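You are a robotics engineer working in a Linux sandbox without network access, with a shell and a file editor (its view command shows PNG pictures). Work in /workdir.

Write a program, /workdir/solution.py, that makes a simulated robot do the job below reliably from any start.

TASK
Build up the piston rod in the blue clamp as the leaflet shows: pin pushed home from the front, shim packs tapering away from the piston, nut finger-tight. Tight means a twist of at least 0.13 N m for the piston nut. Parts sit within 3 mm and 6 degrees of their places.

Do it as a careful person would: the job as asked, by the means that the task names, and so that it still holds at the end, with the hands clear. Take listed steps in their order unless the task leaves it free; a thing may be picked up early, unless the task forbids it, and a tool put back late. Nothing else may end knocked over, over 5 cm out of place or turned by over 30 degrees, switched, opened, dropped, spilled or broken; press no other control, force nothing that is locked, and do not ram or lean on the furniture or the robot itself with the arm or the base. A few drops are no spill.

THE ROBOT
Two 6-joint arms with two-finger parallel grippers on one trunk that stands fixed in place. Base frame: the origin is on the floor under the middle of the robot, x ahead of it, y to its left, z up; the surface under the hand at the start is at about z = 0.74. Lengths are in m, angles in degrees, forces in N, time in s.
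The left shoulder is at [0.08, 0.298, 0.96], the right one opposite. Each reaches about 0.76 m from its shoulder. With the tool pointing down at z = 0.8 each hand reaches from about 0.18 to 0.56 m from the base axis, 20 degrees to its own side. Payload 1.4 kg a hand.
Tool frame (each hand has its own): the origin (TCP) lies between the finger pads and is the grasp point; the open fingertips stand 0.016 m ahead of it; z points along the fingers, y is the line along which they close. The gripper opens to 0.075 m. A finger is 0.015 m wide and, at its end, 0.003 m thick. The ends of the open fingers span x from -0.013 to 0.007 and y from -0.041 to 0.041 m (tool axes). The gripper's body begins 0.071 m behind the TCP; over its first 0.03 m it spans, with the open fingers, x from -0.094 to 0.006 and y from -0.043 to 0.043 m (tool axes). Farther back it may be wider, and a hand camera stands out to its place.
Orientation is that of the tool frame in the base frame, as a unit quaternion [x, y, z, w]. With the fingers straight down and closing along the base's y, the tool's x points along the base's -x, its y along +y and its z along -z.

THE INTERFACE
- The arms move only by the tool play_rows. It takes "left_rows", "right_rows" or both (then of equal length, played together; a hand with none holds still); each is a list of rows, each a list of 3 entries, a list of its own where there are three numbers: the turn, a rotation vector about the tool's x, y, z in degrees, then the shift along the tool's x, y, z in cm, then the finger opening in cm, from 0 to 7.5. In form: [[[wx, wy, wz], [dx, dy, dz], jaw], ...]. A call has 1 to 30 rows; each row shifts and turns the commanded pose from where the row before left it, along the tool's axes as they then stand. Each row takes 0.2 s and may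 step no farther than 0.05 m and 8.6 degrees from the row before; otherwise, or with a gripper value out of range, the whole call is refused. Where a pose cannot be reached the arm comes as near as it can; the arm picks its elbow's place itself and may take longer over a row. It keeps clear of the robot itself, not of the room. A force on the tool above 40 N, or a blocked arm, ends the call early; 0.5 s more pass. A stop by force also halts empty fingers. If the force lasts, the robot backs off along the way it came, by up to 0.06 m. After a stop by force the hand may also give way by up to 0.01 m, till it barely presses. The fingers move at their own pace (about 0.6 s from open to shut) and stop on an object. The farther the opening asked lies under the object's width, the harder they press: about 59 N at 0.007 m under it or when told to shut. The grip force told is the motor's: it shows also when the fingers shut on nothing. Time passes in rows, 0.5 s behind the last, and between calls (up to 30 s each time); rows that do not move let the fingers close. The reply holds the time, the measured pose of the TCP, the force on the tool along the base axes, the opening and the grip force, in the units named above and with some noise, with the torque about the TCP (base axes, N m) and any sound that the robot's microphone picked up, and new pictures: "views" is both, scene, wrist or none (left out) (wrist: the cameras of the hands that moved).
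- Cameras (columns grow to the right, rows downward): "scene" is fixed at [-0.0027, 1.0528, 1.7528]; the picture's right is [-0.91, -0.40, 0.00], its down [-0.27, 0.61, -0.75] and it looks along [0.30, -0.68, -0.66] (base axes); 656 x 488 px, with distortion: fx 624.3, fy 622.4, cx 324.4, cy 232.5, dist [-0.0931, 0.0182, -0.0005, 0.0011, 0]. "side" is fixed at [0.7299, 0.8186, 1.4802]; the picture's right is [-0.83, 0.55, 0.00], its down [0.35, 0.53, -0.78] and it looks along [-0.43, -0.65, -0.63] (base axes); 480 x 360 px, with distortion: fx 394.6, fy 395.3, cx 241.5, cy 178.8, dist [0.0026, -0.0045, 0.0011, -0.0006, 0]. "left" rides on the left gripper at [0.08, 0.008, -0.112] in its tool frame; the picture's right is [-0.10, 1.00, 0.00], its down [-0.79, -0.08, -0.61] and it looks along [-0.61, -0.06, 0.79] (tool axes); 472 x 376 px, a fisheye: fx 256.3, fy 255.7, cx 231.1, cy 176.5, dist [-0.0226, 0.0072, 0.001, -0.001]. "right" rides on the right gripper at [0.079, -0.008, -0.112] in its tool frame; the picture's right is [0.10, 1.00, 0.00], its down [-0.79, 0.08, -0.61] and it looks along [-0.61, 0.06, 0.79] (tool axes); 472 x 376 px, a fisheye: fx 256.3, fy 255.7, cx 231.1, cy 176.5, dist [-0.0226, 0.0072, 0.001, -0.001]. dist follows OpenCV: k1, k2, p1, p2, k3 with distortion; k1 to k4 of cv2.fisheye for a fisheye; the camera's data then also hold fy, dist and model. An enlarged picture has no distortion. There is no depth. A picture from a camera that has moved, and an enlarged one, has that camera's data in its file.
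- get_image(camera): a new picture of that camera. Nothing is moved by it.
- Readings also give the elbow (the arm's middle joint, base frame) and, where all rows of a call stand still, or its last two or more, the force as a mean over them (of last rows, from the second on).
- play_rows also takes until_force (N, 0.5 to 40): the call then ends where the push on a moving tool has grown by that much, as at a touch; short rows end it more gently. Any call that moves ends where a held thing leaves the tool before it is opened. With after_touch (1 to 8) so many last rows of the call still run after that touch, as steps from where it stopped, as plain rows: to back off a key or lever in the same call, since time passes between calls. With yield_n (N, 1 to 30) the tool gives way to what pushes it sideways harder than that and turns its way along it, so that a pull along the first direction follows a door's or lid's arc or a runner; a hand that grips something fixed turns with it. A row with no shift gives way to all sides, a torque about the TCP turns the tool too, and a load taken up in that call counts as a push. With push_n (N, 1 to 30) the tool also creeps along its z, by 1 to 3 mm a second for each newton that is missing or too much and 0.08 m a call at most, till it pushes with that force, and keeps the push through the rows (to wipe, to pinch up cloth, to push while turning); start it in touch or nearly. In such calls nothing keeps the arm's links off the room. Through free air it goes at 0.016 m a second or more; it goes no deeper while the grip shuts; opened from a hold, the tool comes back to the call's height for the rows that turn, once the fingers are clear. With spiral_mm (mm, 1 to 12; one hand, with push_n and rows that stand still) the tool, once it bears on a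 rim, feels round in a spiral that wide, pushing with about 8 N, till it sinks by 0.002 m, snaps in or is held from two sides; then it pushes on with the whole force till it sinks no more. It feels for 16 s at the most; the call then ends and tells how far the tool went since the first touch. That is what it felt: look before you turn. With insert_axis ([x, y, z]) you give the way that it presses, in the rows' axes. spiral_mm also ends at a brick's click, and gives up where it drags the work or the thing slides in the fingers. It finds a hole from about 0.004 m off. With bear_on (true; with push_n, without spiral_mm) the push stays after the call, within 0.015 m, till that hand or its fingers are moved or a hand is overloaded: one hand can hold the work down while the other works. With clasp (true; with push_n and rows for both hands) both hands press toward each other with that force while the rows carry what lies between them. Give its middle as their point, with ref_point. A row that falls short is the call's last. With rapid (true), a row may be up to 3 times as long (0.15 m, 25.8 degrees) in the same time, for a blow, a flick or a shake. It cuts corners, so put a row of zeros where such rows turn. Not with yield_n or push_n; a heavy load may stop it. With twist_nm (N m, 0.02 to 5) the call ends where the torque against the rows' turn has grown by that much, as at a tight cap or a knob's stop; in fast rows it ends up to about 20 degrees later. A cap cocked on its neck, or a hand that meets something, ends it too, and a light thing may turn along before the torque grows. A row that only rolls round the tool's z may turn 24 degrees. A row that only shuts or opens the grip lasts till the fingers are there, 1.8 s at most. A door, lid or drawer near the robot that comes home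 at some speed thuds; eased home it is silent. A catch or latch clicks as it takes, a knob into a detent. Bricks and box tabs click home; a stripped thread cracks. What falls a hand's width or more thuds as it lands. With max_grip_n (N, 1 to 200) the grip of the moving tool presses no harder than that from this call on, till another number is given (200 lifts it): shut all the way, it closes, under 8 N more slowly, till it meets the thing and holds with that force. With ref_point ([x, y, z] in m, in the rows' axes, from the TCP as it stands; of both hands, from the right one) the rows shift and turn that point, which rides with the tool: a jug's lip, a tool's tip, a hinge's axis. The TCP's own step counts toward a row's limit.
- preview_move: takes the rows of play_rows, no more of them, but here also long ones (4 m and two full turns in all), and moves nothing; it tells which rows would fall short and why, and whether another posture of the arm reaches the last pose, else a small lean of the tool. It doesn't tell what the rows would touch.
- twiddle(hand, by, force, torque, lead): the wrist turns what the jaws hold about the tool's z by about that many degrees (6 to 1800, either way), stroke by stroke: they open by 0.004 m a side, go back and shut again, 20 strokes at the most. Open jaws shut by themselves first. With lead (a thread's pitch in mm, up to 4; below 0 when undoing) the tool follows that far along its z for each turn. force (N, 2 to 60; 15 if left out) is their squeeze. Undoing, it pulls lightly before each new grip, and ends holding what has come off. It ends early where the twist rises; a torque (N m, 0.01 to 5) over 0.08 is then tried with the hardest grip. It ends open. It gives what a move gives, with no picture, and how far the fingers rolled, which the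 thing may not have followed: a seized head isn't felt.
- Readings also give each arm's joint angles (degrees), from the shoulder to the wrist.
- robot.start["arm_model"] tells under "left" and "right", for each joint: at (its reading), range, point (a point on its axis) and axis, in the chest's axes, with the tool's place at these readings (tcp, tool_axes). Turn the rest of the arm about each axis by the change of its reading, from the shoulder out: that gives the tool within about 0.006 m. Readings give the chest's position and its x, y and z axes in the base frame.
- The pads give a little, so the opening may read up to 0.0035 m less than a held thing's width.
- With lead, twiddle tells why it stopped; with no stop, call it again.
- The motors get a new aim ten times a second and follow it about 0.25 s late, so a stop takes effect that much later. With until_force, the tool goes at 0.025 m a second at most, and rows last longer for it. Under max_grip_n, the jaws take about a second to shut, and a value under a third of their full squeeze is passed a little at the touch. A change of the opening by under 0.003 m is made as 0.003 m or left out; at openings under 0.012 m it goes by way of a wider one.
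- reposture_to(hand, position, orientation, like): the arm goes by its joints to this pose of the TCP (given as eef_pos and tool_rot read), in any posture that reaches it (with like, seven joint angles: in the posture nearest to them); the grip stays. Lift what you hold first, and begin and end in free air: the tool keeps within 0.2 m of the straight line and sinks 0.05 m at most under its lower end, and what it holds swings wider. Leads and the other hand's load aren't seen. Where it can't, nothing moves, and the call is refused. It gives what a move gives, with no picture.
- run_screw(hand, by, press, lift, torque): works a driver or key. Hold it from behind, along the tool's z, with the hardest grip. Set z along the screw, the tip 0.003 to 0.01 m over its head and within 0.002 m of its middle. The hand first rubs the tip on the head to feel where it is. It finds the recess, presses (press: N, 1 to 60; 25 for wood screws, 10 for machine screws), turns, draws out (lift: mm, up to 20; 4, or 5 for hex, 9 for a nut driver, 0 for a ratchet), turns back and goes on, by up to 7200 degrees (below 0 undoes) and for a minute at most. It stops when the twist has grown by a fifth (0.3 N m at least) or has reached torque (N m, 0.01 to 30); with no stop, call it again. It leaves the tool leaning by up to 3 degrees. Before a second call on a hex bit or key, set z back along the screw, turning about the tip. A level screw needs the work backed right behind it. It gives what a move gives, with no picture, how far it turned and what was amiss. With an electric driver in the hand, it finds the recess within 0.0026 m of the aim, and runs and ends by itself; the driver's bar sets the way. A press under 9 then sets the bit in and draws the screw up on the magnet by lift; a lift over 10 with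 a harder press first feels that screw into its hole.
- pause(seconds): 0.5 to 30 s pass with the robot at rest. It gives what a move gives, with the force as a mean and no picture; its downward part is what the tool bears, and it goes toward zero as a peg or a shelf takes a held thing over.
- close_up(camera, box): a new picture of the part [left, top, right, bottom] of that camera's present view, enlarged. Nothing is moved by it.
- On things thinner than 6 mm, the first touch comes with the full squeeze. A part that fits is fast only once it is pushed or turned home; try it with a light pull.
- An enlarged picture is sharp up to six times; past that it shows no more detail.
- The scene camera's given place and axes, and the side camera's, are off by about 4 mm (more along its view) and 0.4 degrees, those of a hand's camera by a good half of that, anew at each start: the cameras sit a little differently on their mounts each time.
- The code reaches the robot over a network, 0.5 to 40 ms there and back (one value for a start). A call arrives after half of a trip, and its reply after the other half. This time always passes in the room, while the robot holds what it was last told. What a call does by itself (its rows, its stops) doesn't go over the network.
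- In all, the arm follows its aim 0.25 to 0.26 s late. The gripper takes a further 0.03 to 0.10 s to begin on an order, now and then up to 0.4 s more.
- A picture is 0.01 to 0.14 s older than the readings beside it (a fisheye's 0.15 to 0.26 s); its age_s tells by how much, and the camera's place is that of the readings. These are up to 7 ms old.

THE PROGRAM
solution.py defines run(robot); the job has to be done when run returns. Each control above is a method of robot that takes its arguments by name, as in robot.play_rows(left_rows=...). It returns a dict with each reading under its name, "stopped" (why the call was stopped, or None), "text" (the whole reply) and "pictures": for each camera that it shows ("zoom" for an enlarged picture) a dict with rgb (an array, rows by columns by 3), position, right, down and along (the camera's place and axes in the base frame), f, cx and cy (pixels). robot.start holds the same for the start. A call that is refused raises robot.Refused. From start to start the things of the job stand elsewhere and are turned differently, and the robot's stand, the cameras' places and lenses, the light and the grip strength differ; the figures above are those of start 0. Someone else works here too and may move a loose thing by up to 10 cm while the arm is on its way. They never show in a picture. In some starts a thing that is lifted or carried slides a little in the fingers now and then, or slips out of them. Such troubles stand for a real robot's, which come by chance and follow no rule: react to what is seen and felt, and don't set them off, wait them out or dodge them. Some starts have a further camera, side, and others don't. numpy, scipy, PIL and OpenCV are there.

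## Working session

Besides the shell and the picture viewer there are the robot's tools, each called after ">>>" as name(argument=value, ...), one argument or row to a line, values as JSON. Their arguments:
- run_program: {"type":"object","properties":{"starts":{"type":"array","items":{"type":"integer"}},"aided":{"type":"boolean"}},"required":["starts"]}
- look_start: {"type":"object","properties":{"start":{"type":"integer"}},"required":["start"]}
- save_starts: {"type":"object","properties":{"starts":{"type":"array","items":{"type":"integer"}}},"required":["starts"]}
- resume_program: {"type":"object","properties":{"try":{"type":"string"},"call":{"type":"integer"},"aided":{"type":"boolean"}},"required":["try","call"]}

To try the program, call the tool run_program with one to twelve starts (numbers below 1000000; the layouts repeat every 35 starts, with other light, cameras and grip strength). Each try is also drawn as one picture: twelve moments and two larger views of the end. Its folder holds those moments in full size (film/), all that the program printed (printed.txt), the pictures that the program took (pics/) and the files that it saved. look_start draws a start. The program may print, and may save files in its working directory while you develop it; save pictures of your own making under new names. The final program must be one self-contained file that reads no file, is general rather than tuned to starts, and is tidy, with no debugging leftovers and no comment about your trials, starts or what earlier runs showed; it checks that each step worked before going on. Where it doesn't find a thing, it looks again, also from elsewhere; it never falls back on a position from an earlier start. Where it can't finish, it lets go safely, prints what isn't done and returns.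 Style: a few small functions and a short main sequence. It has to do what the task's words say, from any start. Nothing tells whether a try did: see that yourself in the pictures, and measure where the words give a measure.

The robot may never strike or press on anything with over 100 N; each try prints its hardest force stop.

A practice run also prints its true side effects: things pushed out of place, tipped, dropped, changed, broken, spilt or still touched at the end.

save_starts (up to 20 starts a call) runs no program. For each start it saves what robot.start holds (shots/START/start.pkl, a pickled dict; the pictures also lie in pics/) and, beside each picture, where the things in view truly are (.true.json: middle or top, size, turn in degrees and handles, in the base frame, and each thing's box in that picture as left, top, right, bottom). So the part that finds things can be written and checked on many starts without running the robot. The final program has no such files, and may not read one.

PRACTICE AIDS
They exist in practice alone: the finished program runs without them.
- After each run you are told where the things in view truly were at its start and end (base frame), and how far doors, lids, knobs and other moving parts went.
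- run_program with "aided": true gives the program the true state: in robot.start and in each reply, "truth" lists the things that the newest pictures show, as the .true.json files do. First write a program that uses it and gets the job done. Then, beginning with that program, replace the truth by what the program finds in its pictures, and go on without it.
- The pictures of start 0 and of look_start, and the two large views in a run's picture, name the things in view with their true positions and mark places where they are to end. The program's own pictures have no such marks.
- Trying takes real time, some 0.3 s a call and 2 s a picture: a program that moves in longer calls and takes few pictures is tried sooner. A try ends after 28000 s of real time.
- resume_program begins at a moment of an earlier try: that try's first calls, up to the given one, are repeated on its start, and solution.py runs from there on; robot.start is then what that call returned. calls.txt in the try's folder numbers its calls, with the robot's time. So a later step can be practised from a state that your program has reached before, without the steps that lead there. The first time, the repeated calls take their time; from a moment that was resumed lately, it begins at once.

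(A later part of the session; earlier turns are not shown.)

```bash
cd /workdir/dev/src; cat a_core.py b_see.py c_shapes.py
```

```text
"""Builds up the valved piston rod in the blue clamp."""
import itertools

import cv2
import numpy as np
from scipy.optimize import least_squares, linear_sum_assignment
from scipy.spatial.transform import Rotation

TABLE = 0.74
EX, EY, UP = np.eye(3)
norm = np.linalg.norm


class Trouble(Exception):
    """A step could not be done."""


# ---------------------------------------------------------------- geometry

def unit(v):
    return v / norm(v, axis=-1, keepdims=True)


def turn(vector):
    """Rotation matrix of a rotation vector in degrees."""
    return cv2.Rodrigues(np.radians(np.asarray(vector, float)))[0]


def turn_of(R):
    """Rotation vector, in degrees, of a rotation matrix."""
    sine = np.array([R[2, 1] - R[1, 2], R[0, 2] - R[2, 0], R[1, 0] - R[0, 1]]) / 2
    return np.degrees(sine / (norm(sine) + 1e-15) * np.arctan2(norm(sine), (np.trace(R) - 1) / 2))


def bearing(v):
    return np.degrees(np.arctan2(v[1], v[0]))


def level(p, z):
    return np.array([p[0], p[1], z])


class Pose:
    """A rigid placement; calling it maps points, @ chains placements."""

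    def __init__(self, p=(0, 0, 0), R=np.eye(3)):
        self.p, self.R = np.array(p, float), R

    def __call__(self, points):
        return np.asarray(points, float) @ self.R.T + self.p

    def __matmul__(self, other):
        return Pose(self(other.p), self.R @ other.R)

    def __add__(self, shift):
        return Pose(self.p + shift, self.R)

    @property
    def inv(self):
        return Pose(-self.R.T @ self.p, self.R.T)


def attitude(heading, lean, bank=0):
    """Fingers leaning from straight down toward a heading, hand camera underneath."""
    return turn(UP * heading) @ turn(EX * bank) @ turn(EY * -lean) @ np.diag([-1.0, 1, -1])


# -------------------------------------------------------------- kinematics

UPPER, FORE, WRIST, HAND, OFFSET, BEND = 0.264, 0.2522, 0.074, 0.1663, 0.044, 13.77
LOW, HIGH = np.array([[-140, -85, 30, -85, -85, -114], [140, 115, 172, 85, 85, 114]])


def joints_for(root, tool):
    w = tool([-OFFSET, 0, -HAND]) - root
    back = turn(UP * -bearing(w))
    (u, _, v), (x, _, z) = back @ w, (back @ tool.R).T
    pitch = np.arctan2(z[0], -z[2])
    x0 = np.array([-np.cos(pitch), 0, -np.sin(pitch)])
    u, v = u - 0.02 - WRIST * np.sin(pitch), v + WRIST * np.cos(pitch)
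    d = np.hypot(u, v)
    elbow, rise = np.degrees(np.arccos(np.clip(
        [(UPPER ** 2 + FORE ** 2 - d * d) / (2 * UPPER * FORE),
         (UPPER ** 2 + d * d - FORE ** 2) / (2 * UPPER * d)], -1, 1)))
    rise += bearing((u, v))
    return np.array([bearing(w), 90 - rise, 180 + BEND - elbow,
                     rise + elbow - 90 - BEND - np.degrees(pitch),
                     np.degrees(np.arcsin(z[1])), bearing((x @ x0, x @ np.cross(z, x0)))])


def chain(root, q):
    """The tool's pose, and the shoulder, elbow and the two wrist points."""
    upper, fore, pitch, swing, roll = np.radians(
        [90 - q[1], 90 + BEND - q[1] - q[2], 180 - q[1] - q[2] - q[3], q[4], q[5]])
    base = Pose(root, turn(UP * q[0]))
    points = base(np.cumsum([[0.02, 0, 0], [UPPER * np.cos(upper), 0, UPPER * np.sin(upper)],
                             [FORE * np.cos(fore), 0, FORE * np.sin(fore)],
                             [WRIST * np.sin(pitch), 0, -WRIST * np.cos(pitch)]], 0))
    s, c = np.sin(pitch), np.cos(pitch)
    z = np.array([s * np.cos(swing), np.sin(swing), -c * np.cos(swing)])
    x0, y0 = np.array([-c, 0, -s]), np.array([-s * np.sin(swing), np.cos(swing), c * np.sin(swing)])
    R = base.R @ np.array([x0 * np.cos(roll) + y0 * np.sin(roll), y0 * np.cos(roll) - x0 * np.sin(roll), z]).T
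    return Pose(points[3] + R @ [OFFSET, 0, HAND], R), points


# ------------------------------------------------------------------ vision

def camera_pose(picture):
    u, _, v = np.linalg.svd(np.array([picture["right"], picture["down"], picture["along"]]).T)
    return Pose(picture["position"], u @ v)


class View:
    """A picture with its lens and the place that it was taken from."""

    def __init__(self, picture, pose=None):
        self.lens, self.rgb, self.pose = picture, picture["rgb"], pose or camera_pose(picture)
        self.soft = cv2.GaussianBlur(np.sqrt(self.rgb.astype(np.float32) + 4), (0, 0), 0.9)
        self.clear = np.pad(np.ones(np.array(self.rgb.shape[:2]) - 8, np.uint8), 4)

    def project(self, points):
        lens, c = self.lens, self.pose.inv(points)
        xy = c[..., :2] / np.maximum(c[..., 2:], 1e-3)
        r, k = norm(xy, axis=-1, keepdims=True) + 1e-9, lens.get("dist")
        if lens.get("model") == "fisheye":
            t = np.arctan(r)
            xy = xy * t * np.polyval([*k[::-1], 1], t * t) / r
        elif k is not None:
            xy = xy * np.polyval([k[1], k[0], 1], np.minimum(r, 1) ** 2)
        return xy * [lens["f"], lens.get("fy", lens["f"])] + [lens["cx"], lens["cy"]]

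    def on_plane(self, pixel, z):
        """Where a pixel of an enlarged picture meets a level plane."""
        ray = self.pose.R @ [pixel[0] - self.lens["cx"], pixel[1] - self.lens["cy"], self.lens["f"]]
        return self.pose.p + ray * (z - self.pose.p[2]) / ray[2]

    def hide(self, corners):
        """Notes that a convex thing is in the way."""
        if len(corners):
            hull = cv2.convexHull(self.project(corners).astype(np.int32))
            cv2.polylines(cv2.fillConvexPoly(self.clear, hull, 0), [hull], True, 0, 7)

    def inside(self, pixels):
        return sample(self.clear, pixels) > 0

    def colours(self, points):
        return sample(self.rgb, self.project(points)).astype(np.float32)


def sample(image, pixels):
    grid = pixels.reshape(-1, pixels.shape[-2], 2).astype(np.float32)
    values = cv2.remap(image, grid, None, cv2.INTER_LINEAR, borderMode=cv2.BORDER_REPLICATE)
    return values.reshape(*pixels.shape[:-1], *image.shape[2:])


# Outlines are arrays of rows [point, tangent].

def line(a, b, n=10):
    a, b = np.array(a, float), np.array(b, float)
    return np.hstack([a + (b - a) * np.linspace(0.08, 0.92, n)[:, None], np.tile(unit(b - a), (n, 1))])


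def circle(centre, radius, n=32, axes=(EX, EY)):
    a = (np.arange(n)[:, None] + 0.5) * 2 * np.pi / n
    return np.hstack([centre + radius * (np.cos(a) * axes[0] + np.sin(a) * axes[1]),
                      np.cos(a) * axes[1] - np.sin(a) * axes[0]])


def polygon(corners, z, n=10):
    return np.vstack([line(level(a, z), level(b, z), n) for a, b in zip(corners, np.roll(corners, 1, 0))])


def oblong(a, b):
    return np.array([[a, b], [-a, b], [-a, -b], [a, -b]])


def prism(corners, low, high, eye, n=10):
    """The visible edges of an upright prism with anticlockwise corners."""
    ahead = np.roll(corners, -1, 0)
    seen = ((ahead - corners)[:, ::-1] * [1, -1] * (eye[:2] - corners)).sum(1) > 0
    edges = [polygon(corners, high, n)]
    edges += [line(level(a, low), level(b, low), n) for a, b in zip(corners[seen], ahead[seen])]
    edges += [line(level(a, low), level(a, high), n) for a in corners[seen | np.roll(seen, 1)]]
    return np.vstack(edges)


def turned(*profile, sides=48):
    """The corners of a solid that is turned about z, from pairs of diameter and height in mm."""
    return np.vstack([circle(UP * z / 1000, d / 2000, sides)[:, :3] for d, z in profile])


def puck(diameter, low, high, bevel=0.6, sides=48):
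    inner = diameter - 2 * bevel
    return turned((inner, low), (diameter, low + bevel), (diameter, high - bevel), (inner, high), sides=sides)


def silhouette(pieces, eye, step=0.0008):
    """The outline of convex pieces taken together, each given by its corners."""
    axes = np.linalg.svd([np.vstack(pieces).mean(0) - eye])[2]

    def flat(points):
        seen = (points - eye) @ axes.T
        return (seen[:, 1:] / seen[:, :1] * norm(eye)).astype(np.float32)

    loops = [piece[cv2.convexHull(flat(piece), returnPoints=False)[:, 0]] for piece in pieces]
    outlines = []
    for loop in loops:
        closed = np.vstack([loop, loop[:1]])
        run = np.r_[0, np.cumsum(norm(np.diff(flat(closed), axis=0), axis=1))]
        marks = np.arange(step / 2, run[-1], step)
        points = np.array([np.interp(marks, run, axis) for axis in closed.T]).T
        others = [flat(other) for other in loops if other is not loop]
        free = [all(cv2.pointPolygonTest(other, spot, False) < 0 for other in others) for spot in flat(points).tolist()]
        outlines.append(np.hstack([points, unit(np.diff(closed, axis=0))[np.searchsorted(run, marks) - 1]])[free])
    return np.vstack(outlines)


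def near_arcs(rims, eye):
    """The near halves of circles about z, from pairs of diameter and height in mm."""
    arcs = np.vstack([circle(UP * z / 1000, d / 2000, int(2 * d)) for d, z in rims])
    return arcs[unit(arcs[:, :2]) @ unit(eye[:2]) > 0.1]


def wire(path, radius, eye):
    """The outline of a round wire that runs along a path."""
    along, sight = unit(np.gradient(path, axis=0)), unit(path - eye)
    aside = unit(np.cross(along, sight)) * radius
    outline = np.vstack([np.hstack([path + aside, along]), np.hstack([path - aside, along])])
    rays, gaps = unit(outline[:, :3] - eye), path - outline[:, None, :3]
    depth = np.einsum("ijk,ik->ij", gaps, rays)
    return outline[~((depth < 0.001) & ((gaps ** 2).sum(2) - depth ** 2 < (0.93 * radius) ** 2)).any(1)]


def unhidden(outline, eye, corner, opposite):
    """The part of an outline that a box does not hide."""
    start, way = outline[:, :3], eye - outline[:, :3] + 1e-12
    a, b = (np.array(corner) + 4e-4 - start) / way, (np.array(opposite) - 4e-4 - start) / way
    return outline[np.maximum(np.minimum(a, b).max(1), 0) > np.maximum(a, b).min(1)]


def traced(view, shape, pose):
    """The points of a shape's outline, their pixels and their normals in the picture."""
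    outline = shape(pose.inv(view.pose.p))
    points = pose(outline[:, :3])
    pixels = view.project(points)
    normals = unit(view.project(points + 1e-4 * outline[:, 3:] @ pose.R.T) - pixels + 1e-9)[:, ::-1] * [1, -1]
    keep = view.inside(pixels)
    return points[keep], pixels[keep], normals[keep]


def rarity(normals):
    """Weights that give the few edges of one direction as much say as the many of another."""
    weights = (normals @ np.linalg.inv(normals.T @ normals / len(normals) + 0.03 * np.eye(2)) * normals).sum(1)
    return weights / weights.mean()


def contrast(view, pixels, normals):
    return norm(sample(view.soft, pixels + normals) - sample(view.soft, pixels - normals), axis=-1)


def slants(image, blur):
    """The direction of the edges at each pixel, as cosine and sine of twice its angle."""
    gy, gx = np.gradient(image, axis=(0, 1))
    slant = cv2.GaussianBlur(np.stack([gx * gx - gy * gy, 2 * gx * gy, gx * gx + gy * gy], 2).sum(3), (0, 0), blur)
    return slant[..., :2] / (slant[..., 2:] + 0.008 / blur)


def search(view, shape, poses, reach):
    """Of these poses, shifted across the view by up to reach, the one that lies best on edges."""
    scale = view.lens["f"] / view.pose.inv(poses[len(poses) // 2].p)[2]
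    step = max(1.2, reach * scale / 18)
    shifts = np.mgrid[-18:19, -18:19].reshape(2, -1).T * step
    shifts = shifts[norm(shifts, axis=1) <= reach * scale]
    slant, best = slants(view.soft, step / 2.5), (-np.inf, poses[0])
    for pose in poses:
        points, pixels, normals = traced(view, shape, pose)
        if len(points) >= 12:
            (x, y), found = (normals * np.sqrt(rarity(normals))[:, None]).T, sample(slant, pixels + shifts[:, None])
            scores = (found[..., 0] @ (x * x - y * y) + found[..., 1] @ (2 * x * y)) / len(points)
            if scores.max() > best[0]:
                across = shifts[scores.argmax()] * view.pose.inv(points.mean(0))[2] / view.lens["f"]
                best = scores.max(), pose + view.pose.R[:, :2] @ across
    return best[1]


def fit(view, shape, pose, spread, reach=5.0, prior=None):
    """Moves a shape onto the picture's edges. spread is the doubt about its turn (degrees) and
    its place (m) along its own axes. Gives the pose and the share of the outline that was met."""
    prior, share, stiff = prior or pose, 0.0, np.diag(1.0 / np.square(spread))
    for window in np.geomspace(reach, 1.6, 7):
        points, pixels, normals = traced(view, shape, pose)
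        if len(points) < 12:
            return pose, 0.0
        steps = np.arange(-np.ceil(window) - 2, np.ceil(window) + 2.1, 0.5)
        edge = contrast(view, pixels[:, None] + steps[:, None] * normals[:, None], normals[:, None] * 0.7)
        left, middle, right = edge[:, :-2], edge[:, 1:-1], edge[:, 2:]
        merit = (middle > left) * (middle >= right) * np.sqrt(middle) * np.exp(-0.5 * (steps[1:-1] / window) ** 2)
        at = np.arange(len(points)), merit.argmax(1)
        gap = steps[1:-1][at[1]] + 0.25 * (left - right)[at] / np.minimum((left - 2 * middle + right)[at], -1e-6)
        trust, weight = np.clip((middle[at] - 0.12) / 0.4, 0, 1) * (merit[at] > 0), rarity(normals)
        moves = [np.cross(axis, points - pose.p) * np.pi / 180 for axis in pose.R.T] + list(pose.R.T)
        J = np.array([((view.project(points + 1e-5 * m) - pixels) * normals).sum(1) * 1e5 for m in moves]).T
        home, x = prior.inv @ pose, np.zeros(6)
        for _ in range(5):
            weighted = J.T * (weight * trust / (1 + ((gap - J @ x) / (0.4 * window)) ** 2) ** 2)
            x = np.linalg.solve(weighted @ J + stiff, weighted @ gap - stiff @ np.r_[turn_of(home.R), home.p])
        pose = pose @ Pose(x[3:], turn(x[:3]))
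        share = np.mean(weight * (trust > 0.3) * (abs(gap - J @ x) < 1.3))
    return pose, share


def locate(view, shape, guess, spread, angles=(0,), axis=UP):
    """Finds a shape near a guess, whose doubt is spread, trying it at some angles about an axis of its own.
    Gives its pose and the share of its outline that was met."""
    toward = unit(guess.p - view.pose.p)
    deep = 2.5 * norm(toward @ guess.R * spread[3:])
    pose = search(view, shape, [Pose(guess.p + toward * step, guess.R @ turn(axis * angle)) for angle in angles
                                for step in np.linspace(-deep, deep, 2 * int(deep / 0.005) + 3)], 2.5 * max(spread[3:]))
    prior = Pose(guess.p, pose.R)
    pose = fit(view, shape, pose, spread, 4, prior)[0]
    pose = search(view, shape, [Pose(pose.p + toward * step, turn(view.pose.R[:, 0] * nod) @ pose.R)
                                for step in np.linspace(-0.009, 0.009, 13) for nod in (-1.2, 0, 1.2)], 0.0015)
    return fit(view, shape, pose, spread, 2.5, prior)


def blob(mask):
    """The middle and the area of a mask's largest patch."""
    count, _, stats, middles = cv2.connectedComponentsWithStats(mask.astype(np.uint8))
    k = 1 + stats[1:, 4].argmax() if count > 1 else 0
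    return middles[k], stats[k, 4] * (count > 1)


def is_blue(rgb):
    r, g, b = np.moveaxis(rgb.astype(float), -1, 0)
    return (b > 1.55 * r + 6) & (b > 1.3 * g + 4)


def unlikeness(rgb, colour):
    """How far colours lie from a given one; 1 is about what lighting accounts for."""
    r, g, b = np.moveaxis(np.log((rgb + 10.0) / (np.array(colour) + 10.0)), -1, 0)
    tint = 0.1 + 0.12 * np.ptp(np.log(colour))
    return np.sqrt(((r + g + b) / 1.1) ** 2 + ((r - g) / tint) ** 2 + ((b - g) / tint) ** 2)


# ------------------------------------------------------------------ shapes

BLOCK, POCKET = np.array([0.022, 0.028, 0.060]), np.array([0.0105, 0.0125])
PIN_HEIGHT = 0.046


def clamp_shape(eye):
    """The clamp, from the middle of its foot; the pin goes in along x."""
    edges = [circle(level(bolt, 0.011), 0.00745, 16) for bolt in oblong(0.039, 0.059)]
    edges += [prism(oblong(0.05, 0.07), 0, 0.0095, eye), prism(oblong(*BLOCK[:2] - 2e-4), 0.01, BLOCK[2], eye),
              polygon(oblong(*POCKET), BLOCK[2], 6), circle([-BLOCK[0], 0, PIN_HEIGHT], 0.0049, 12, (EY, UP))]
    return unhidden(np.vstack(edges), eye, BLOCK * [-1, -1, 0], BLOCK)


def see_clamp(view, guess):
    """The clamp's pose in an enlarged picture, or None."""
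    middle, area = blob(is_blue(view.rgb))
    if area < 500:
        return None
    guess = guess + (view.on_plane(middle, TABLE + 0.04) - guess(UP * 0.04))
    toward, pivot = unit(guess.p - view.pose.p), Pose(UP * 0.04)
    tries = [guess @ pivot @ Pose(guess.R.T @ toward * far, turn(guess.R.T @ toward * roll)) @ pivot.inv
             for far in np.linspace(-0.036, 0.036, 7) for roll in (-5, -2.5, 0, 2.5, 5)]
    pose = search(view, clamp_shape, tries, 0.006)
    for reach in (9, 4):
        pose, share = fit(view, clamp_shape, pose, [5] * 3 + [0.02] * 3, reach)
    return pose if share > 0.55 else None


def fingers_shape(width):
    """The outline of both fingertips in the tool's frame."""
    tip = [[-0.0187, 0, -0.001], [-0.003, 0, 0.016], [0.007, 0, 0.016], [0.007, 0.0025, 0.016], [0.007, 0.006, -0.002]]
    ends = [(np.array(tip) + EY * width / 2) * [1, side, 1] for side in (1, -1)]
    outline = np.vstack([line(a, b, 8) for end in ends for a, b in zip(end, end[1:])])
    return lambda eye: outline


SEAT, SHOULDER, TIP, POCKET_DEPTH = 0.035, 0.159, 0.203, 0.026
EYE, KNOB, PIN_LENGTH = np.array([0.010, 0.012, 0.028]), 0.030, 0.048
PIN = [piece[:, [2, 0, 1]] for piece in (puck(22, -30, 0, 2.2), turned((9.5, 0), (9.5, 44.8), (5.3, 48)))]


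def eye_shape(eye):
    """The rod's lower end, from the middle of its foot; the cross hole lies along x."""
    neck = silhouette([puck(20.2, 28, 33.8, 0.3), turned((14, 34), (14, 70))], eye, 0.0025)
    hole = circle([np.sign(eye[0]) * EYE[0], 0, 0.012], 0.0053, 12, (EY, UP))
    block = unhidden(prism(oblong(*EYE[:2]), 0, EYE[2], eye), eye, EYE * [-1, -1, 0], EYE)
    block = unhidden(block, eye, [-0.0085, -0.0085, 0], [0.0085, 0.0085, SEAT + 0.01])
    return np.vstack([block, hole, neck[(neck[:, 2] < 0.055) & (neck[:, 2] > 0.029)]])


def stand_shape(eye):
    """The rod's lower end in the socket of its stand."""
    rod, socket = eye_shape(eye), np.array([0.0150, 0.0164, 0.0171])
    return np.vstack([unhidden(rod, eye, socket * [-1, -1, -1], socket), prism(oblong(*socket[:2]), -0.0017, socket[2], eye)])


def tip_shape(covered):
    """The rod's upper end, from its tip, as far as it stands out of what is built up."""
    pieces = [turned((14, -100), (14, -44.8), (12.4, -44)), turned((10, -44), (10, -14)),
              turned((9.7, -14), (9.7, -1), (7.8, 0))]

    def shape(eye):
        outline = silhouette(pieces, eye, 0.001)
        return outline[outline[:, 2] > max(covered + 0.004, 0.145) - TIP]
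    return shape


def pin_shape(eye):
    """The pin, from the front of its knob; it points along x."""
    return np.vstack([silhouette(PIN, eye), circle(EX * -KNOB, 0.0088, 24, (EY, UP))])
```

```bash
cd /workdir/dev/src; cat d_arm.py e_parts.py
```

```text
# -------------------------------------------------------------------- arms

OPEN, GRASP = 0.075, np.array([0.002, 0, 0.0105])


def hand_at(point, heading, lean):
    """The hand's pose with the middle of its pads at a point."""
    R = attitude(heading, lean)
    return Pose(point - R @ GRASP, R)


def lattice(low, high, step=0.011):
    axes = [np.linspace(a, b, int(np.ceil((b - a) / step)) + 1) for a, b in zip(low, high)]
    return np.stack(np.meshgrid(*axes), -1).reshape(-1, 3)


FINGER = np.vstack([lattice([back, 0, z], [0.007, thick, z]) for z, back, thick in [
    (0.016, -0.004, 0.003), (0.006, -0.013, 0.006), (-0.005, -0.023, 0.009), (-0.018, -0.035, 0.012),
    (-0.032, -0.048, 0.016), (-0.045, -0.072, 0.02), (-0.057, -0.094, 0.023), (-0.069, -0.094, 0.023)]])
BODY = np.vstack([lattice([-0.094, -0.043, -0.09], [0.006, 0.043, -0.071]),
                  lattice([-0.074, -0.03, -0.15], [-0.014, 0.03, -0.1], 0.015),
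                  lattice([-0.005, -0.02, -0.133], [0.098, 0.02, -0.112], 0.015)])


class Solid:
    """An upright block with rounded corners that stands on the table."""

    def __init__(self, pose, top, radius=0.0, half=(0, 0)):
        self.pose, self.top, self.radius, self.half = pose, top, radius, np.array(half)

    def distance(self, points):
        out = abs(self.pose.inv(points)[:, :2]) - self.half
        aside = norm(np.maximum(out, 0), axis=1) + np.minimum(out.max(1), 0) - self.radius
        return np.maximum(aside, points[:, 2] - self.top)


TRUNK = [Solid(Pose(), 0.857, half=(0.162, 0.44))] + [Solid(Pose([0.06, y, 0]), 0.99, 0.09) for y in (-0.3, 0.3)]
TOP = Solid(Pose([0.7, 0, 0]), TABLE, half=(0.6, 1.0))
HEADROOM = Solid(Pose([0.7, 0, 0]), 0.976, half=(0.4, 1.0))
UNKNOWN = Solid(Pose([0.6, 0, 0]), 0.95, half=(0.4, 1.0))


def reachable(q, spare=0):
    return bool((q > LOW + spare).all() and (q < HIGH - spare).all())


def between(a, b, step):
    return list(np.linspace(a, b, int(np.ceil(abs(b - a).max() / step)) + 1)[1:])


class Arm:
    """One arm. Poses are true ones: the readings, corrected by the joint offsets found in calibration."""

    def __init__(self, robot, name, side):
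        self.robot, self.name, self.side, self.jaw = robot, name, side, OPEN
        self.root = self.nominal = np.array([0.06, 0.3 * side, 0.96])
        self.offsets, self.skew, self.part, self.held = np.zeros(6), Pose(), None, None
        self.note(robot.start)
        self.aim = self.read
        self.lens = robot.start["pictures"].get(name) or robot.get_image(camera=name)["pictures"][name]
        self.mount = self.read.inv @ camera_pose(self.lens)

    def note(self, reply):
        self.width, self.force, self.torque = (np.array(reply[self.name + key]) for key in ("_grip_width", "_contact_force", "_torque"))
        self.read = Pose(reply[self.name + "_eef_pos"], Rotation.from_quat(reply[self.name + "_tool_rot"]).as_matrix())
        if self.part and (self.width < 0.5 * self.part.width or "left the tool" in (reply.get("stopped") or "")):
            self.part, self.aim = None, self.read
            raise Trouble("it slipped out of the fingers")
        return reply

    @property
    def load(self):
        """The corners of the part that is held, in the tool's frame."""
        return self.held(np.vstack(self.part.pieces)[::3]) if self.part else np.zeros((0, 3))

    @property
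    def joints(self):
        return joints_for(self.nominal, self.read) + self.offsets

    @property
    def tool(self):
        return self.pose_at(self.joints)

    def pose_at(self, q):
        return chain(self.root, q)[0]

    def posture(self, tool):
        return joints_for(self.root, tool)

    def as_read(self, tool):
        return chain(self.nominal, self.posture(tool) - self.offsets)[0]

    def clearance(self, q, solids, jaw=None, load=None):
        """How near the arm and its load come to a solid or the robot's trunk, or the hand's body to the table."""
        tool, links = chain(self.root, q)
        finger = FINGER + EY * (jaw or max(self.jaw, self.width)) / 2
        hand = tool(np.vstack([BODY, finger, finger * [1, -1, 1], self.load if load is None else load]))
        limbs = np.vstack([np.linspace(links[1], links[2], 12), np.linspace(links[2], links[3], 4)])
        points, girth = np.vstack([hand, limbs]), np.r_[np.zeros(len(hand)), [0.04] * 11, [0.058] * 5]
        gaps = [solid.distance(points) - girth for solid in solids] + [solid.distance(hand) for solid in TRUNK]
        return np.concatenate(gaps + [hand[:len(BODY), 2] - TABLE]).min()

    def play(self, poses, **options):
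        """Commands these poses, one a row. Tells why it was stopped, if it was."""
        for first in range(0, len(poses), 30):
            batch = poses[first:first + 30]
            steps = [a.inv @ b for a, b in zip([self.aim] + batch, batch)]
            rows = [[turn_of(step.R).round(5).tolist(), (step.p * 100).round(5).tolist(), self.jaw * 100] for step in steps]
            stopped = self.note(self.robot.play_rows(**{self.name + "_rows": rows}, **options))["stopped"]
            self.aim = self.read if stopped or norm(batch[-1].p - self.read.p) > 0.04 else batch[-1]
            if stopped:
                return stopped

    def follow(self, path):
        """Goes through a list of postures."""
        poses, last = [], joints_for(self.nominal, self.aim)
        for q in np.clip(np.array(path) - self.offsets, LOW, HIGH):
            fine = [chain(self.nominal, a)[0] for a in np.linspace(last, q, 9)]
            steps = [a.inv @ b for a, b in zip(fine, fine[1:])]
            count = 8 * max(max(norm(step.p) / 0.046, norm(turn_of(step.R)) / 7.5) for step in steps)
            poses += [chain(self.nominal, a)[0] for a in np.linspace(last, q, int(count) + 2)[1:]]
            last = q
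        return self.play(poses)

    def shift(self, way, spin=np.zeros(3), pace=0.01, **options):
        """Moves the command along a straight line."""
        shares = np.linspace(0, 1, int(max(norm(way) / pace, norm(spin) / 5)) + 2)[1:]
        return self.play([Pose(self.aim.p + way * s, turn(spin * s) @ self.aim.R) for s in shares], **options)

    def move(self, goal, **options):
        """Goes straight to a pose, keeping the lead that the command has over the soft joints."""
        goal = self.as_read(goal)
        spin = turn_of(goal.R @ self.read.R.T)
        return self.shift(goal.p - self.read.p, spin * (norm(spin) > 0.6), **options)

    def settle(self, goal, within=0.0004):
        """Repeats a move until friction leaves the hand near enough."""
        for _ in range(8):
            if self.move(goal) or norm((self.tool.p - goal.p) * [1, 1, 0.5]) < within:
                return

    def glide(self, goal, step):
        """Goes straight to a pose in steps, each of which makes up for the sideways error of the last."""
        axis = unit(goal.p - self.tool.p)
        for _ in range(int(norm(goal.p - self.tool.p) / step) + 8):
            left = (goal.p - self.tool.p) @ axis
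            if left < 0.001 or self.move(goal + axis * -max(left - step, 0)):
                return

    def stir(self, axis, radius):
        """Feels round in a spiral."""
        angles, across = np.arange(1, 30) * 0.6, np.linalg.svd([axis])[2][1:]
        spiral = radius * np.interp(angles, [0, 2, 12, 16, 18], [0, 0.4, 1, 1, 0]) * [np.cos(angles), np.sin(angles)]
        return self.play([self.aim + aside for aside in spiral.T @ across] + [self.aim])

    def slide(self, goal, axis, lead, stirs=()):
        """Pushes along an axis toward a pose. Where the command runs ahead by lead, it feels round with each
        of the stirs in turn, and then eases off. Gives what is left of the way."""
        start, asked, stirs = self.tool.p, 0, list(stirs)
        while True:
            gap, done = goal.p - self.tool.p, (self.tool.p - start) @ axis
            left, aside = gap @ axis, gap - gap @ axis * axis
            if left < 0.0012 or (asked - done > lead and not (stirs and left > 0.003)):
                break
            more = 0 if asked - done > lead else min(left + 0.001, 0.004 if done < 0.008 else 0.012)
            asked += more
            if (self.shift(axis * more + aside * (1 - 0.0012 / max(norm(aside), 0.0012)), pace=more / 1.9) if more
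                    else self.stir(axis, stirs.pop(0))):
                return (goal.p - self.tool.p) @ axis
        if asked - done > 0.004:
            self.shift(axis * (done - asked + 0.002))
        return left

    def back_off(self):
        self.shift(unit(level(self.tool.R[:, 2], 0)) * -0.04 + UP * 0.04, pace=0.015)

    def swing(self, centre, lean, heading, step=20, **options):
        """Sets the jaws, then turns to a heading about the upright through centre, by step degrees a row."""
        start = bearing(self.tool.R[:, 2])
        headings = np.linspace(start, heading, int(abs(heading - start) / (step + 0.5)) + 2)[1:]
        return self.play([self.aim] + [self.as_read(hand_at(centre, h, lean)) for h in headings], rapid=True, **options)

    def grip(self, jaw, force=200):
        self.jaw = jaw
        self.play([self.aim] * 3, max_grip_n=force)

    def release(self, jaw):
        self.part = None
        self.grip(jaw)

    def lifted(self, q, height, radius):
        """The posture raised to a height and drawn in to a radius, as far as the arm allows."""
        tool = self.pose_at(q)
        out = level(tool.p - self.root, 0)
        for r in np.arange(min(radius, norm(out)), 0.15, -0.02):
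            raised = self.posture(tool + unit(out) * (r - norm(out)) + UP * max(0, height - tool.p[2]))
            if reachable(raised):
                return raised
        return q

    def route(self, goal, solids):
        """A short way to a posture that keeps clear of the solids."""
        start = self.joints
        ways = [[start, self.lifted(start, height, radius), self.lifted(goal, height, radius), goal]
                for height in (0, 0.83, 0.88, 0.95, 1.03, 1.08, 1.14) for radius in (1, 0.4, 0.3)]
        ways.sort(key=lambda way: sum(abs(b - a).max() for a, b in zip(way, way[1:])))
        ends = [(q, self.clearance(q, solids) - 0.004) for q in (start, goal)]
        for margin in (0.03, 0.015):
            for way in ways:
                if all(self.clearance(q, solids) > min([margin] + [least + 0.001 * abs(q - end).max() for end, least in ends])
                       for a, b in zip(way, way[1:]) for q in between(a, b, 2.0)):
                    return [b for a, b in zip(way, way[1:]) if abs(b - a).max() > 0.01] or [goal]
        raise Trouble("no clear way for the %s arm" % self.name)

    def travel(self, goal, solids):
        if self.follow(self.route(self.posture(goal), solids + [TOP])):
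            raise Trouble("the %s arm met something on its way" % self.name)

    def park(self, solids):
        home = Pose([0.22, 0.42 * self.side, 1.03], attitude(30 * self.side, 20))
        if norm(self.tool.p - home.p) > 0.04:
            self.travel(home, solids)

    def look(self, point, half, behind=False):
        """An enlarged picture of what lies within half (m) of a point, which may be behind the hand and its load."""
        self.note(self.robot.pause(seconds=0.5))
        camera, size = self.tool @ self.skew @ self.mount, np.array(self.lens["rgb"].shape[1::-1])
        reach = np.clip(self.lens["f"] * half / norm(point - camera.p), 30, 180)
        middle = np.clip(View(self.lens, camera).project(point), reach, size - reach)
        box = [int(v) for v in np.r_[middle - reach, middle + reach]]
        view = View(self.robot.close_up(camera=self.name, box=box)["pictures"]["zoom"], camera)
        finger = FINGER[FINGER[:, 2] > -0.05] + EY * self.width / 2
        for corners in (finger, finger * [1, -1, 1], self.load) if behind else ():
            view.hide(self.tool(corners))
        return view


# ------------------------------------------------------------- calibration

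def find_fingertips(arm):
    """Corrects the hand camera's place by where it sees the fingertips."""
    view = arm.look(arm.tool(UP * 0.016), 0.055)
    pose, share = locate(view, fingers_shape(arm.width), arm.tool, [0.05] * 3 + [0.004] * 3)
    #~ log('tips',fmt(arm.tool.inv@pose),round(share,2))
    if share > 0.7:
        arm.mount = arm.mount + -arm.tool.inv(pose.p)
    return share > 0.7


def viewpoints(arm, target, banks=(0,)):
    """The postures high over everything from which the target is in plain view, steepest first."""
    ray, outward = unit(np.array([-0.28, 0, 0.96])), bearing(target - arm.root)
    for lean, aside, bank, height in itertools.product(range(-15, 46, 10), (0, 20, -20, 45, -45, 70, -70), banks, (1.13, 1.08)):
        R = attitude(outward + aside, lean, bank)
        tool = Pose(target + R @ ray * (height - target[2]) / (R @ ray)[2] - R @ arm.mount.p, R)
        q = arm.posture(tool)
        if reachable(q, 4) and tool.p[0] > 0.2 and tool.p[1] * arm.side > -0.1 and arm.clearance(q, [HEADROOM], OPEN) > 0.02:
            yield q


def varied(postures, count):
    """Some postures that are as unlike as can be."""
    chosen = postures[:1]
    while len(chosen) < min(count, len(postures)):
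        chosen.append(max(postures, key=lambda q: min(norm((q - c) * [2, 2, 1.5, 1, 1, 0.6]) for c in chosen)))
    return chosen


def calibrate(arms, sightings, clamp):
    """Finds the arms' joint offsets and roots at which all sightings of the clamp agree. Gives the clamp's pose."""
    doubt = np.tile([0.7, 1, 1, 4, 4, 4, 7, 7, 2, 0.3, 0.3, 0.3], 2)

    def unpack(x):
        for arm, errors in zip(arms, x[:24].reshape(2, 12)):
            arm.offsets, arm.root, arm.skew = errors[:6], arm.nominal + errors[6:9] / 1000, Pose(R=turn(errors[9:]))
        return Pose(level(x[24:] / 1000, TABLE), turn(UP * x[26]))

    def misfit(x):
        home, errors = unpack(x).inv, [x[:24] / doubt]
        for arm, q, seen in sightings:
            error = home @ arm.pose_at(q + arm.offsets) @ arm.skew @ arm.mount @ seen
            errors.append(np.r_[1000 * error(UP * 0.03) - UP * 30, 4 * turn_of(error.R)])
        return np.concatenate(errors)

    return unpack(least_squares(misfit, np.r_[np.zeros(24), clamp.p[:2] * 1000, 0], loss="soft_l1").x)


def rough_clamp(pictures):
    """Where the largest blue thing stands."""
    grid = lattice([0.25, -0.2, 0.785], [0.7, 0.25, 0.785], 0.003)
    grid = grid.reshape(-1, len(np.unique(grid[:, 0])), 3)
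    votes = sum(cv2.blur(is_blue(View(picture).colours(grid)).astype(np.float32), (17, 19)) for picture in pictures.values())
    return Pose(level(grid[np.unravel_index(votes.argmax(), votes.shape)], TABLE))


def measure_arms(arms, clamp):
    """Lets each arm view the clamp from all round, and calibrates by that. Gives the clamp's pose."""
    sightings = []
    for arm in arms:
        fingers_seen, count = False, len(sightings)
        for q in varied([q for q in viewpoints(arm, clamp(UP * 0.03), (0, 15, -15)) if abs(q[5]) < 70], 8):
            arm.travel(arm.pose_at(q), [UNKNOWN])
            fingers_seen = fingers_seen or find_fingertips(arm)
            view = arm.look(clamp(UP * 0.03), 0.115)
            seen = see_clamp(view, clamp)
            if seen:
                sightings.append((arm, arm.joints - arm.offsets, view.pose.inv @ seen))
                clamp = calibrate(arms, sightings, clamp)
        arm.park([UNKNOWN])
        #~ log('cal',arm.name,fingers_seen,len(sightings)-count,clamp.p,arm.offsets.round(1))
        if len(sightings) < count + 3:
            raise Trouble("the clamp was not found")
    #~ log('cal worst',np.max([abs(np.r_[e(UP*.03)*1000-UP*30,turn_of(e.R)]) for e in [clamp.inv@arm.pose_at(q+arm.offsets)@arm.skew@arm.mount@seen for arm,q,seen in sightings]],0).round(1))
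    return clamp


# ------------------------------------------------------------------- parts

PEG, SOFT = TABLE + 0.022, 8


class Part:
    """A thing to be fitted. Sizes are given in mm; pose is where it was last seen. It goes along way,
    by depth from its first touch, to its home, which is reckoned from the rod's tip or from the clamp."""

    keyed, ringed, on_rod, spins, all_spins = False, True, True, (0,), (0,)
    leans, way, sunk, lying = (45, 40, 50, 35, 53, 30, 56, 25, 20), -UP, 0.006, TABLE

    def __init__(self, name, diameter, height, bore, colour, rest=TABLE, squeeze=25, pieces=None, rims=None):
        self.name, self.colour, self.rest, self.squeeze = name, colour, rest, squeeze
        self.pose, self.astray = None, False
        self.radius, self.width, self.height = diameter / 2000, diameter / 1000, height / 1000
        self.pieces = pieces or [puck(diameter, 0, height)]
        self.rims = rims or [(diameter, height - 0.6), (diameter - 1.2, height), (bore, height)]
        self.face = np.array([d for d, z in self.rims if z > height - 0.3]) / 2000
        self.crown, self.middle = UP * self.height, UP * self.height / 2

    def shape(self, eye):
        return np.vstack([silhouette(self.pieces, eye), near_arcs(self.rims, eye)])

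    def resting(self, eye):
        return self.shape(eye)

    def fitted(self, eye):
        return self.shape(eye)

    def squeezed(self, width):
        """Its shape between the fingers."""
        squash = np.tile([1, min(1, (width + 0.0006) / self.width) if self.squeeze <= SOFT else 1, 1], 2)
        return lambda eye: self.shape(eye / squash[:3]) * squash

    def off_colour(self, view, pose):
        return unlikeness(view.colours(pose(circle(self.crown, self.face.mean())[:, :3])).mean(0), self.colour)

    @property
    def raised(self):
        return self.pose.p[2] > TABLE + 0.016

    @property
    def hold(self):
        """The point that is taken between the pads."""
        return UP * (0.003 if self.raised else np.interp(self.height, [0.004, 0.009, 0.014, 0.022], [0.0072, 0.0095, 0.0095, 0.0125]))

    def stages(self, tool):
        """The stretches of its way, each from an edge on which it may catch, as far as the hand can go along."""
        c, s = -tool.R[2, 2], -tool.R[2, 0]
        room = min((0.0815 - 0.005 * s) / c, 0.096 * s + 0.0815 * c - 0.004) - 0.009 + self.hold[2]
        end = min(self.depth - max(0.0115 - self.hold[2], 0.003), room)
        return [(0, 0.008), (TIP - SHOULDER, end)] if end > TIP - SHOULDER else [(0, end)]

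    def headings(self, outward):
        return outward + np.arange(-110, 111, 10)

    def solids(self):
        return [Solid(self.pose, self.pose.p[2] + self.height, self.radius)]

    def stand(self):
        """What it is kept on."""
        return [Solid(self.pose, PEG + 0.005, 0.01), Solid(self.pose, TABLE + 0.008, 0.056)] if self.raised else []


class Spring(Part):
    spins = all_spins = range(0, 360, 30)
    turns = np.linspace(-2.35, 2.35, 140)
    path = np.c_[9.76 * np.cos(2 * np.pi * turns), 9.76 * np.sin(2 * np.pi * turns),
                 np.interp(turns, [-2.35, -1.47, 1.47, 2.35], [1.3, 2.85, 27.15, 28.7])] / 1000

    def shape(self, eye):
        return wire(self.path, 0.00174, eye)


class Nut(Part):
    keyed, spins, all_spins = True, range(-20, 31, 10), range(0, 60, 10)
    home, depth, seat = Pose(UP * -0.005), 0.005, Pose(UP * -0.012)

    def __init__(self):
        super().__init__("nut", 19.6, 9, (), (160, 140, 72), pieces=[puck(19.6, 0, 9, 0.9, 6)], rims=[(17, 9), (10, 9)])
        self.width = 0.017

    def shape(self, eye):
        corners = circle(np.zeros(3), 0.001, 6)[:, :2]
        flanks = prism(9.8 * corners, 0.00085, 0.00815, eye, 9)
        flanks = flanks[(flanks[:, 2] < 0.008) | (flanks[:, :2] @ eye[:2] > 0)]
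        return np.vstack([flanks, polygon(8.83 * corners, 0.009, 8), polygon(6.08 * corners, 0.009, 5)])

    def headings(self, outward):
        return bearing(self.pose.R[:, 0]) + np.arange(-270, 271, 60)

    def stages(self, tool):
        return [(0, self.depth)]


class Rod(Part):
    keyed, on_rod, spins, leans, hold, sunk = True, False, (-6, -3, 0, 3, 6), (57, 55, 60), UP * 0.066, 0.02
    home, depth = Pose(UP * (BLOCK[2] - POCKET_DEPTH)), POCKET_DEPTH
    shape, resting = staticmethod(eye_shape), staticmethod(stand_shape)

    def __init__(self):
        pieces = [turned(*[(18, z) for z in range(0, 205, 12)], sides=6)]
        super().__init__("rod", 14, 204, 0, None, TABLE + 0.01, squeeze=200, pieces=pieces)
        self.middle = UP * 0.025

    def fitted(self, eye):
        outline = eye_shape(eye)
        return outline[outline[:, 2] > POCKET_DEPTH + 0.001]

    def off_colour(self, view, pose):
        return 0

    def stages(self, tool):
        return [(0, self.depth + 0.001)]

    def headings(self, outward):
        return bearing(self.pose.R[:, 0]) + np.arange(-180, 180, 10)

    def solids(self):
        return [Solid(self.pose, self.pose.p[2] + TIP, 0.007)]


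class Pin(Part):
    keyed, ringed, on_rod, spins, all_spins = True, False, False, (-6, -3, 0, 3, 6), range(-180, 180, 8)
    leans, way, lying, hold = (38, 42, 22, 19), EX, TABLE + 0.011, np.array([-0.023, 0, 0.003])
    home, depth, socket = Pose([-BLOCK[0], 0, PIN_HEIGHT]), PIN_LENGTH, Pose([0.009, 0.1, -0.022])
    shape = staticmethod(pin_shape)

    def __init__(self):
        super().__init__("pin", 22, 22, 0, (175, 55, 55), TABLE + 0.032, squeeze=200, pieces=PIN, rims=[(1, 22), (16, 22)])
        self.crown, self.middle = np.array([-0.015, 0, 0.009]), EX * 0.005

    def fitted(self, eye):
        outline = pin_shape(eye)
        return outline[outline[:, 0] < 0]

    def headings(self, outward):
        return [bearing(self.pose.R[:, 0])]

    def stages(self, tool):
        return [(0, min(self.depth + 0.001, 0.081 - (tool.R @ [-0.096, 0, -0.0815])[0]))]

    def solids(self):
        return [Solid(self.pose @ Pose(EX * 0.009), self.pose.p[2] + 0.011, half=(0.04, 0.012))]

    def stand(self):
        return [Solid(self.pose @ Pose([0.009, 0.05, 0]), TABLE + 0.011, half=(0.05, 0.1)),
                Solid(self.pose @ self.socket, TABLE + 0.028, half=(0.015, 0.017)),
                Solid(self.pose @ Pose(EX * 0.005), TABLE + 0.026, half=(0.022, 0.012))] if self.raised else []


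def shims(name, diameter, colour):
    return Part(name, diameter, 2, (), colour, PEG, pieces=[puck(diameter, 0, 1.75, 0)], rims=[(diameter, 1.75), (9.9, 1.75)])


def rings():
    """What goes on the rod, in the leaflet's order."""
    black, blue, silver = (46, 49, 54), (50, 82, 175), (175, 185, 202)
    return [Part("bump washer", 38, 3, 15.9, black, PEG),
            Part("bump rubber", 36, 30, (), (205, 178, 118), squeeze=SOFT,
                 rims=[(36, 11.4), (31.3, 12), (23, 30), (15.8, 30)],
                 pieces=[puck(36, 0, 11.9), turned((31.3, 12), (24.1, 29.4), (22.9, 30))]),
            Part("end cover", 46, 12, 15.9, (178, 64, 64), pieces=[turned((41.8, 0), (43, 0.6), (46, 11.4), (44.8, 12))]),
            Part("seal head", 40, 22, (), silver, rims=[(28.6, 22), (38.8, 22), (40, 11.45), (40.7, 8.1)],
                 pieces=[puck(40, 0, 22), puck(40.7, 8.1, 11.4, 0.1)]),
            Part("rod seal", 26, 9, 16.5, (90, 125, 116), squeeze=SOFT),
            Part("seal keeper", 32, 3, 15.9, (182, 110, 67), PEG),
            Spring("spring", 23, 30, 16, (70, 95, 155), squeeze=15),
            Part("spring collar", 28, 9, 15.9, (222, 225, 230)),
            Part("stop plate", 30, 4, 11.3, (160, 146, 86), PEG),
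            shims("small blue shims", 23, blue),
            shims("large blue shims", 35, blue),
            Part("piston", 40, 14, (), (90, 94, 102), rims=[(11.5, 14), (38.8, 14), (40.3, 3.1), (40.3, 11.1)]),
            shims("large silver shims", 35, silver),
            shims("medium silver shims", 28, silver),
            shims("small silver shims", 21, silver),
            Part("nut washer", 19, 4, 11, black, PEG)]


def stacked(parts):
    """Gives the rings their homes. The seal sits in a recess, and the stop plate on the rod's shoulder."""
    top = SEAT
    for part in parts:
        top = {"rod seal": top - 0.004, "stop plate": SHOULDER}.get(part.name, top)
        part.home, part.depth, top = Pose(UP * (top - TIP)), TIP - top, top + part.height
    return parts
```

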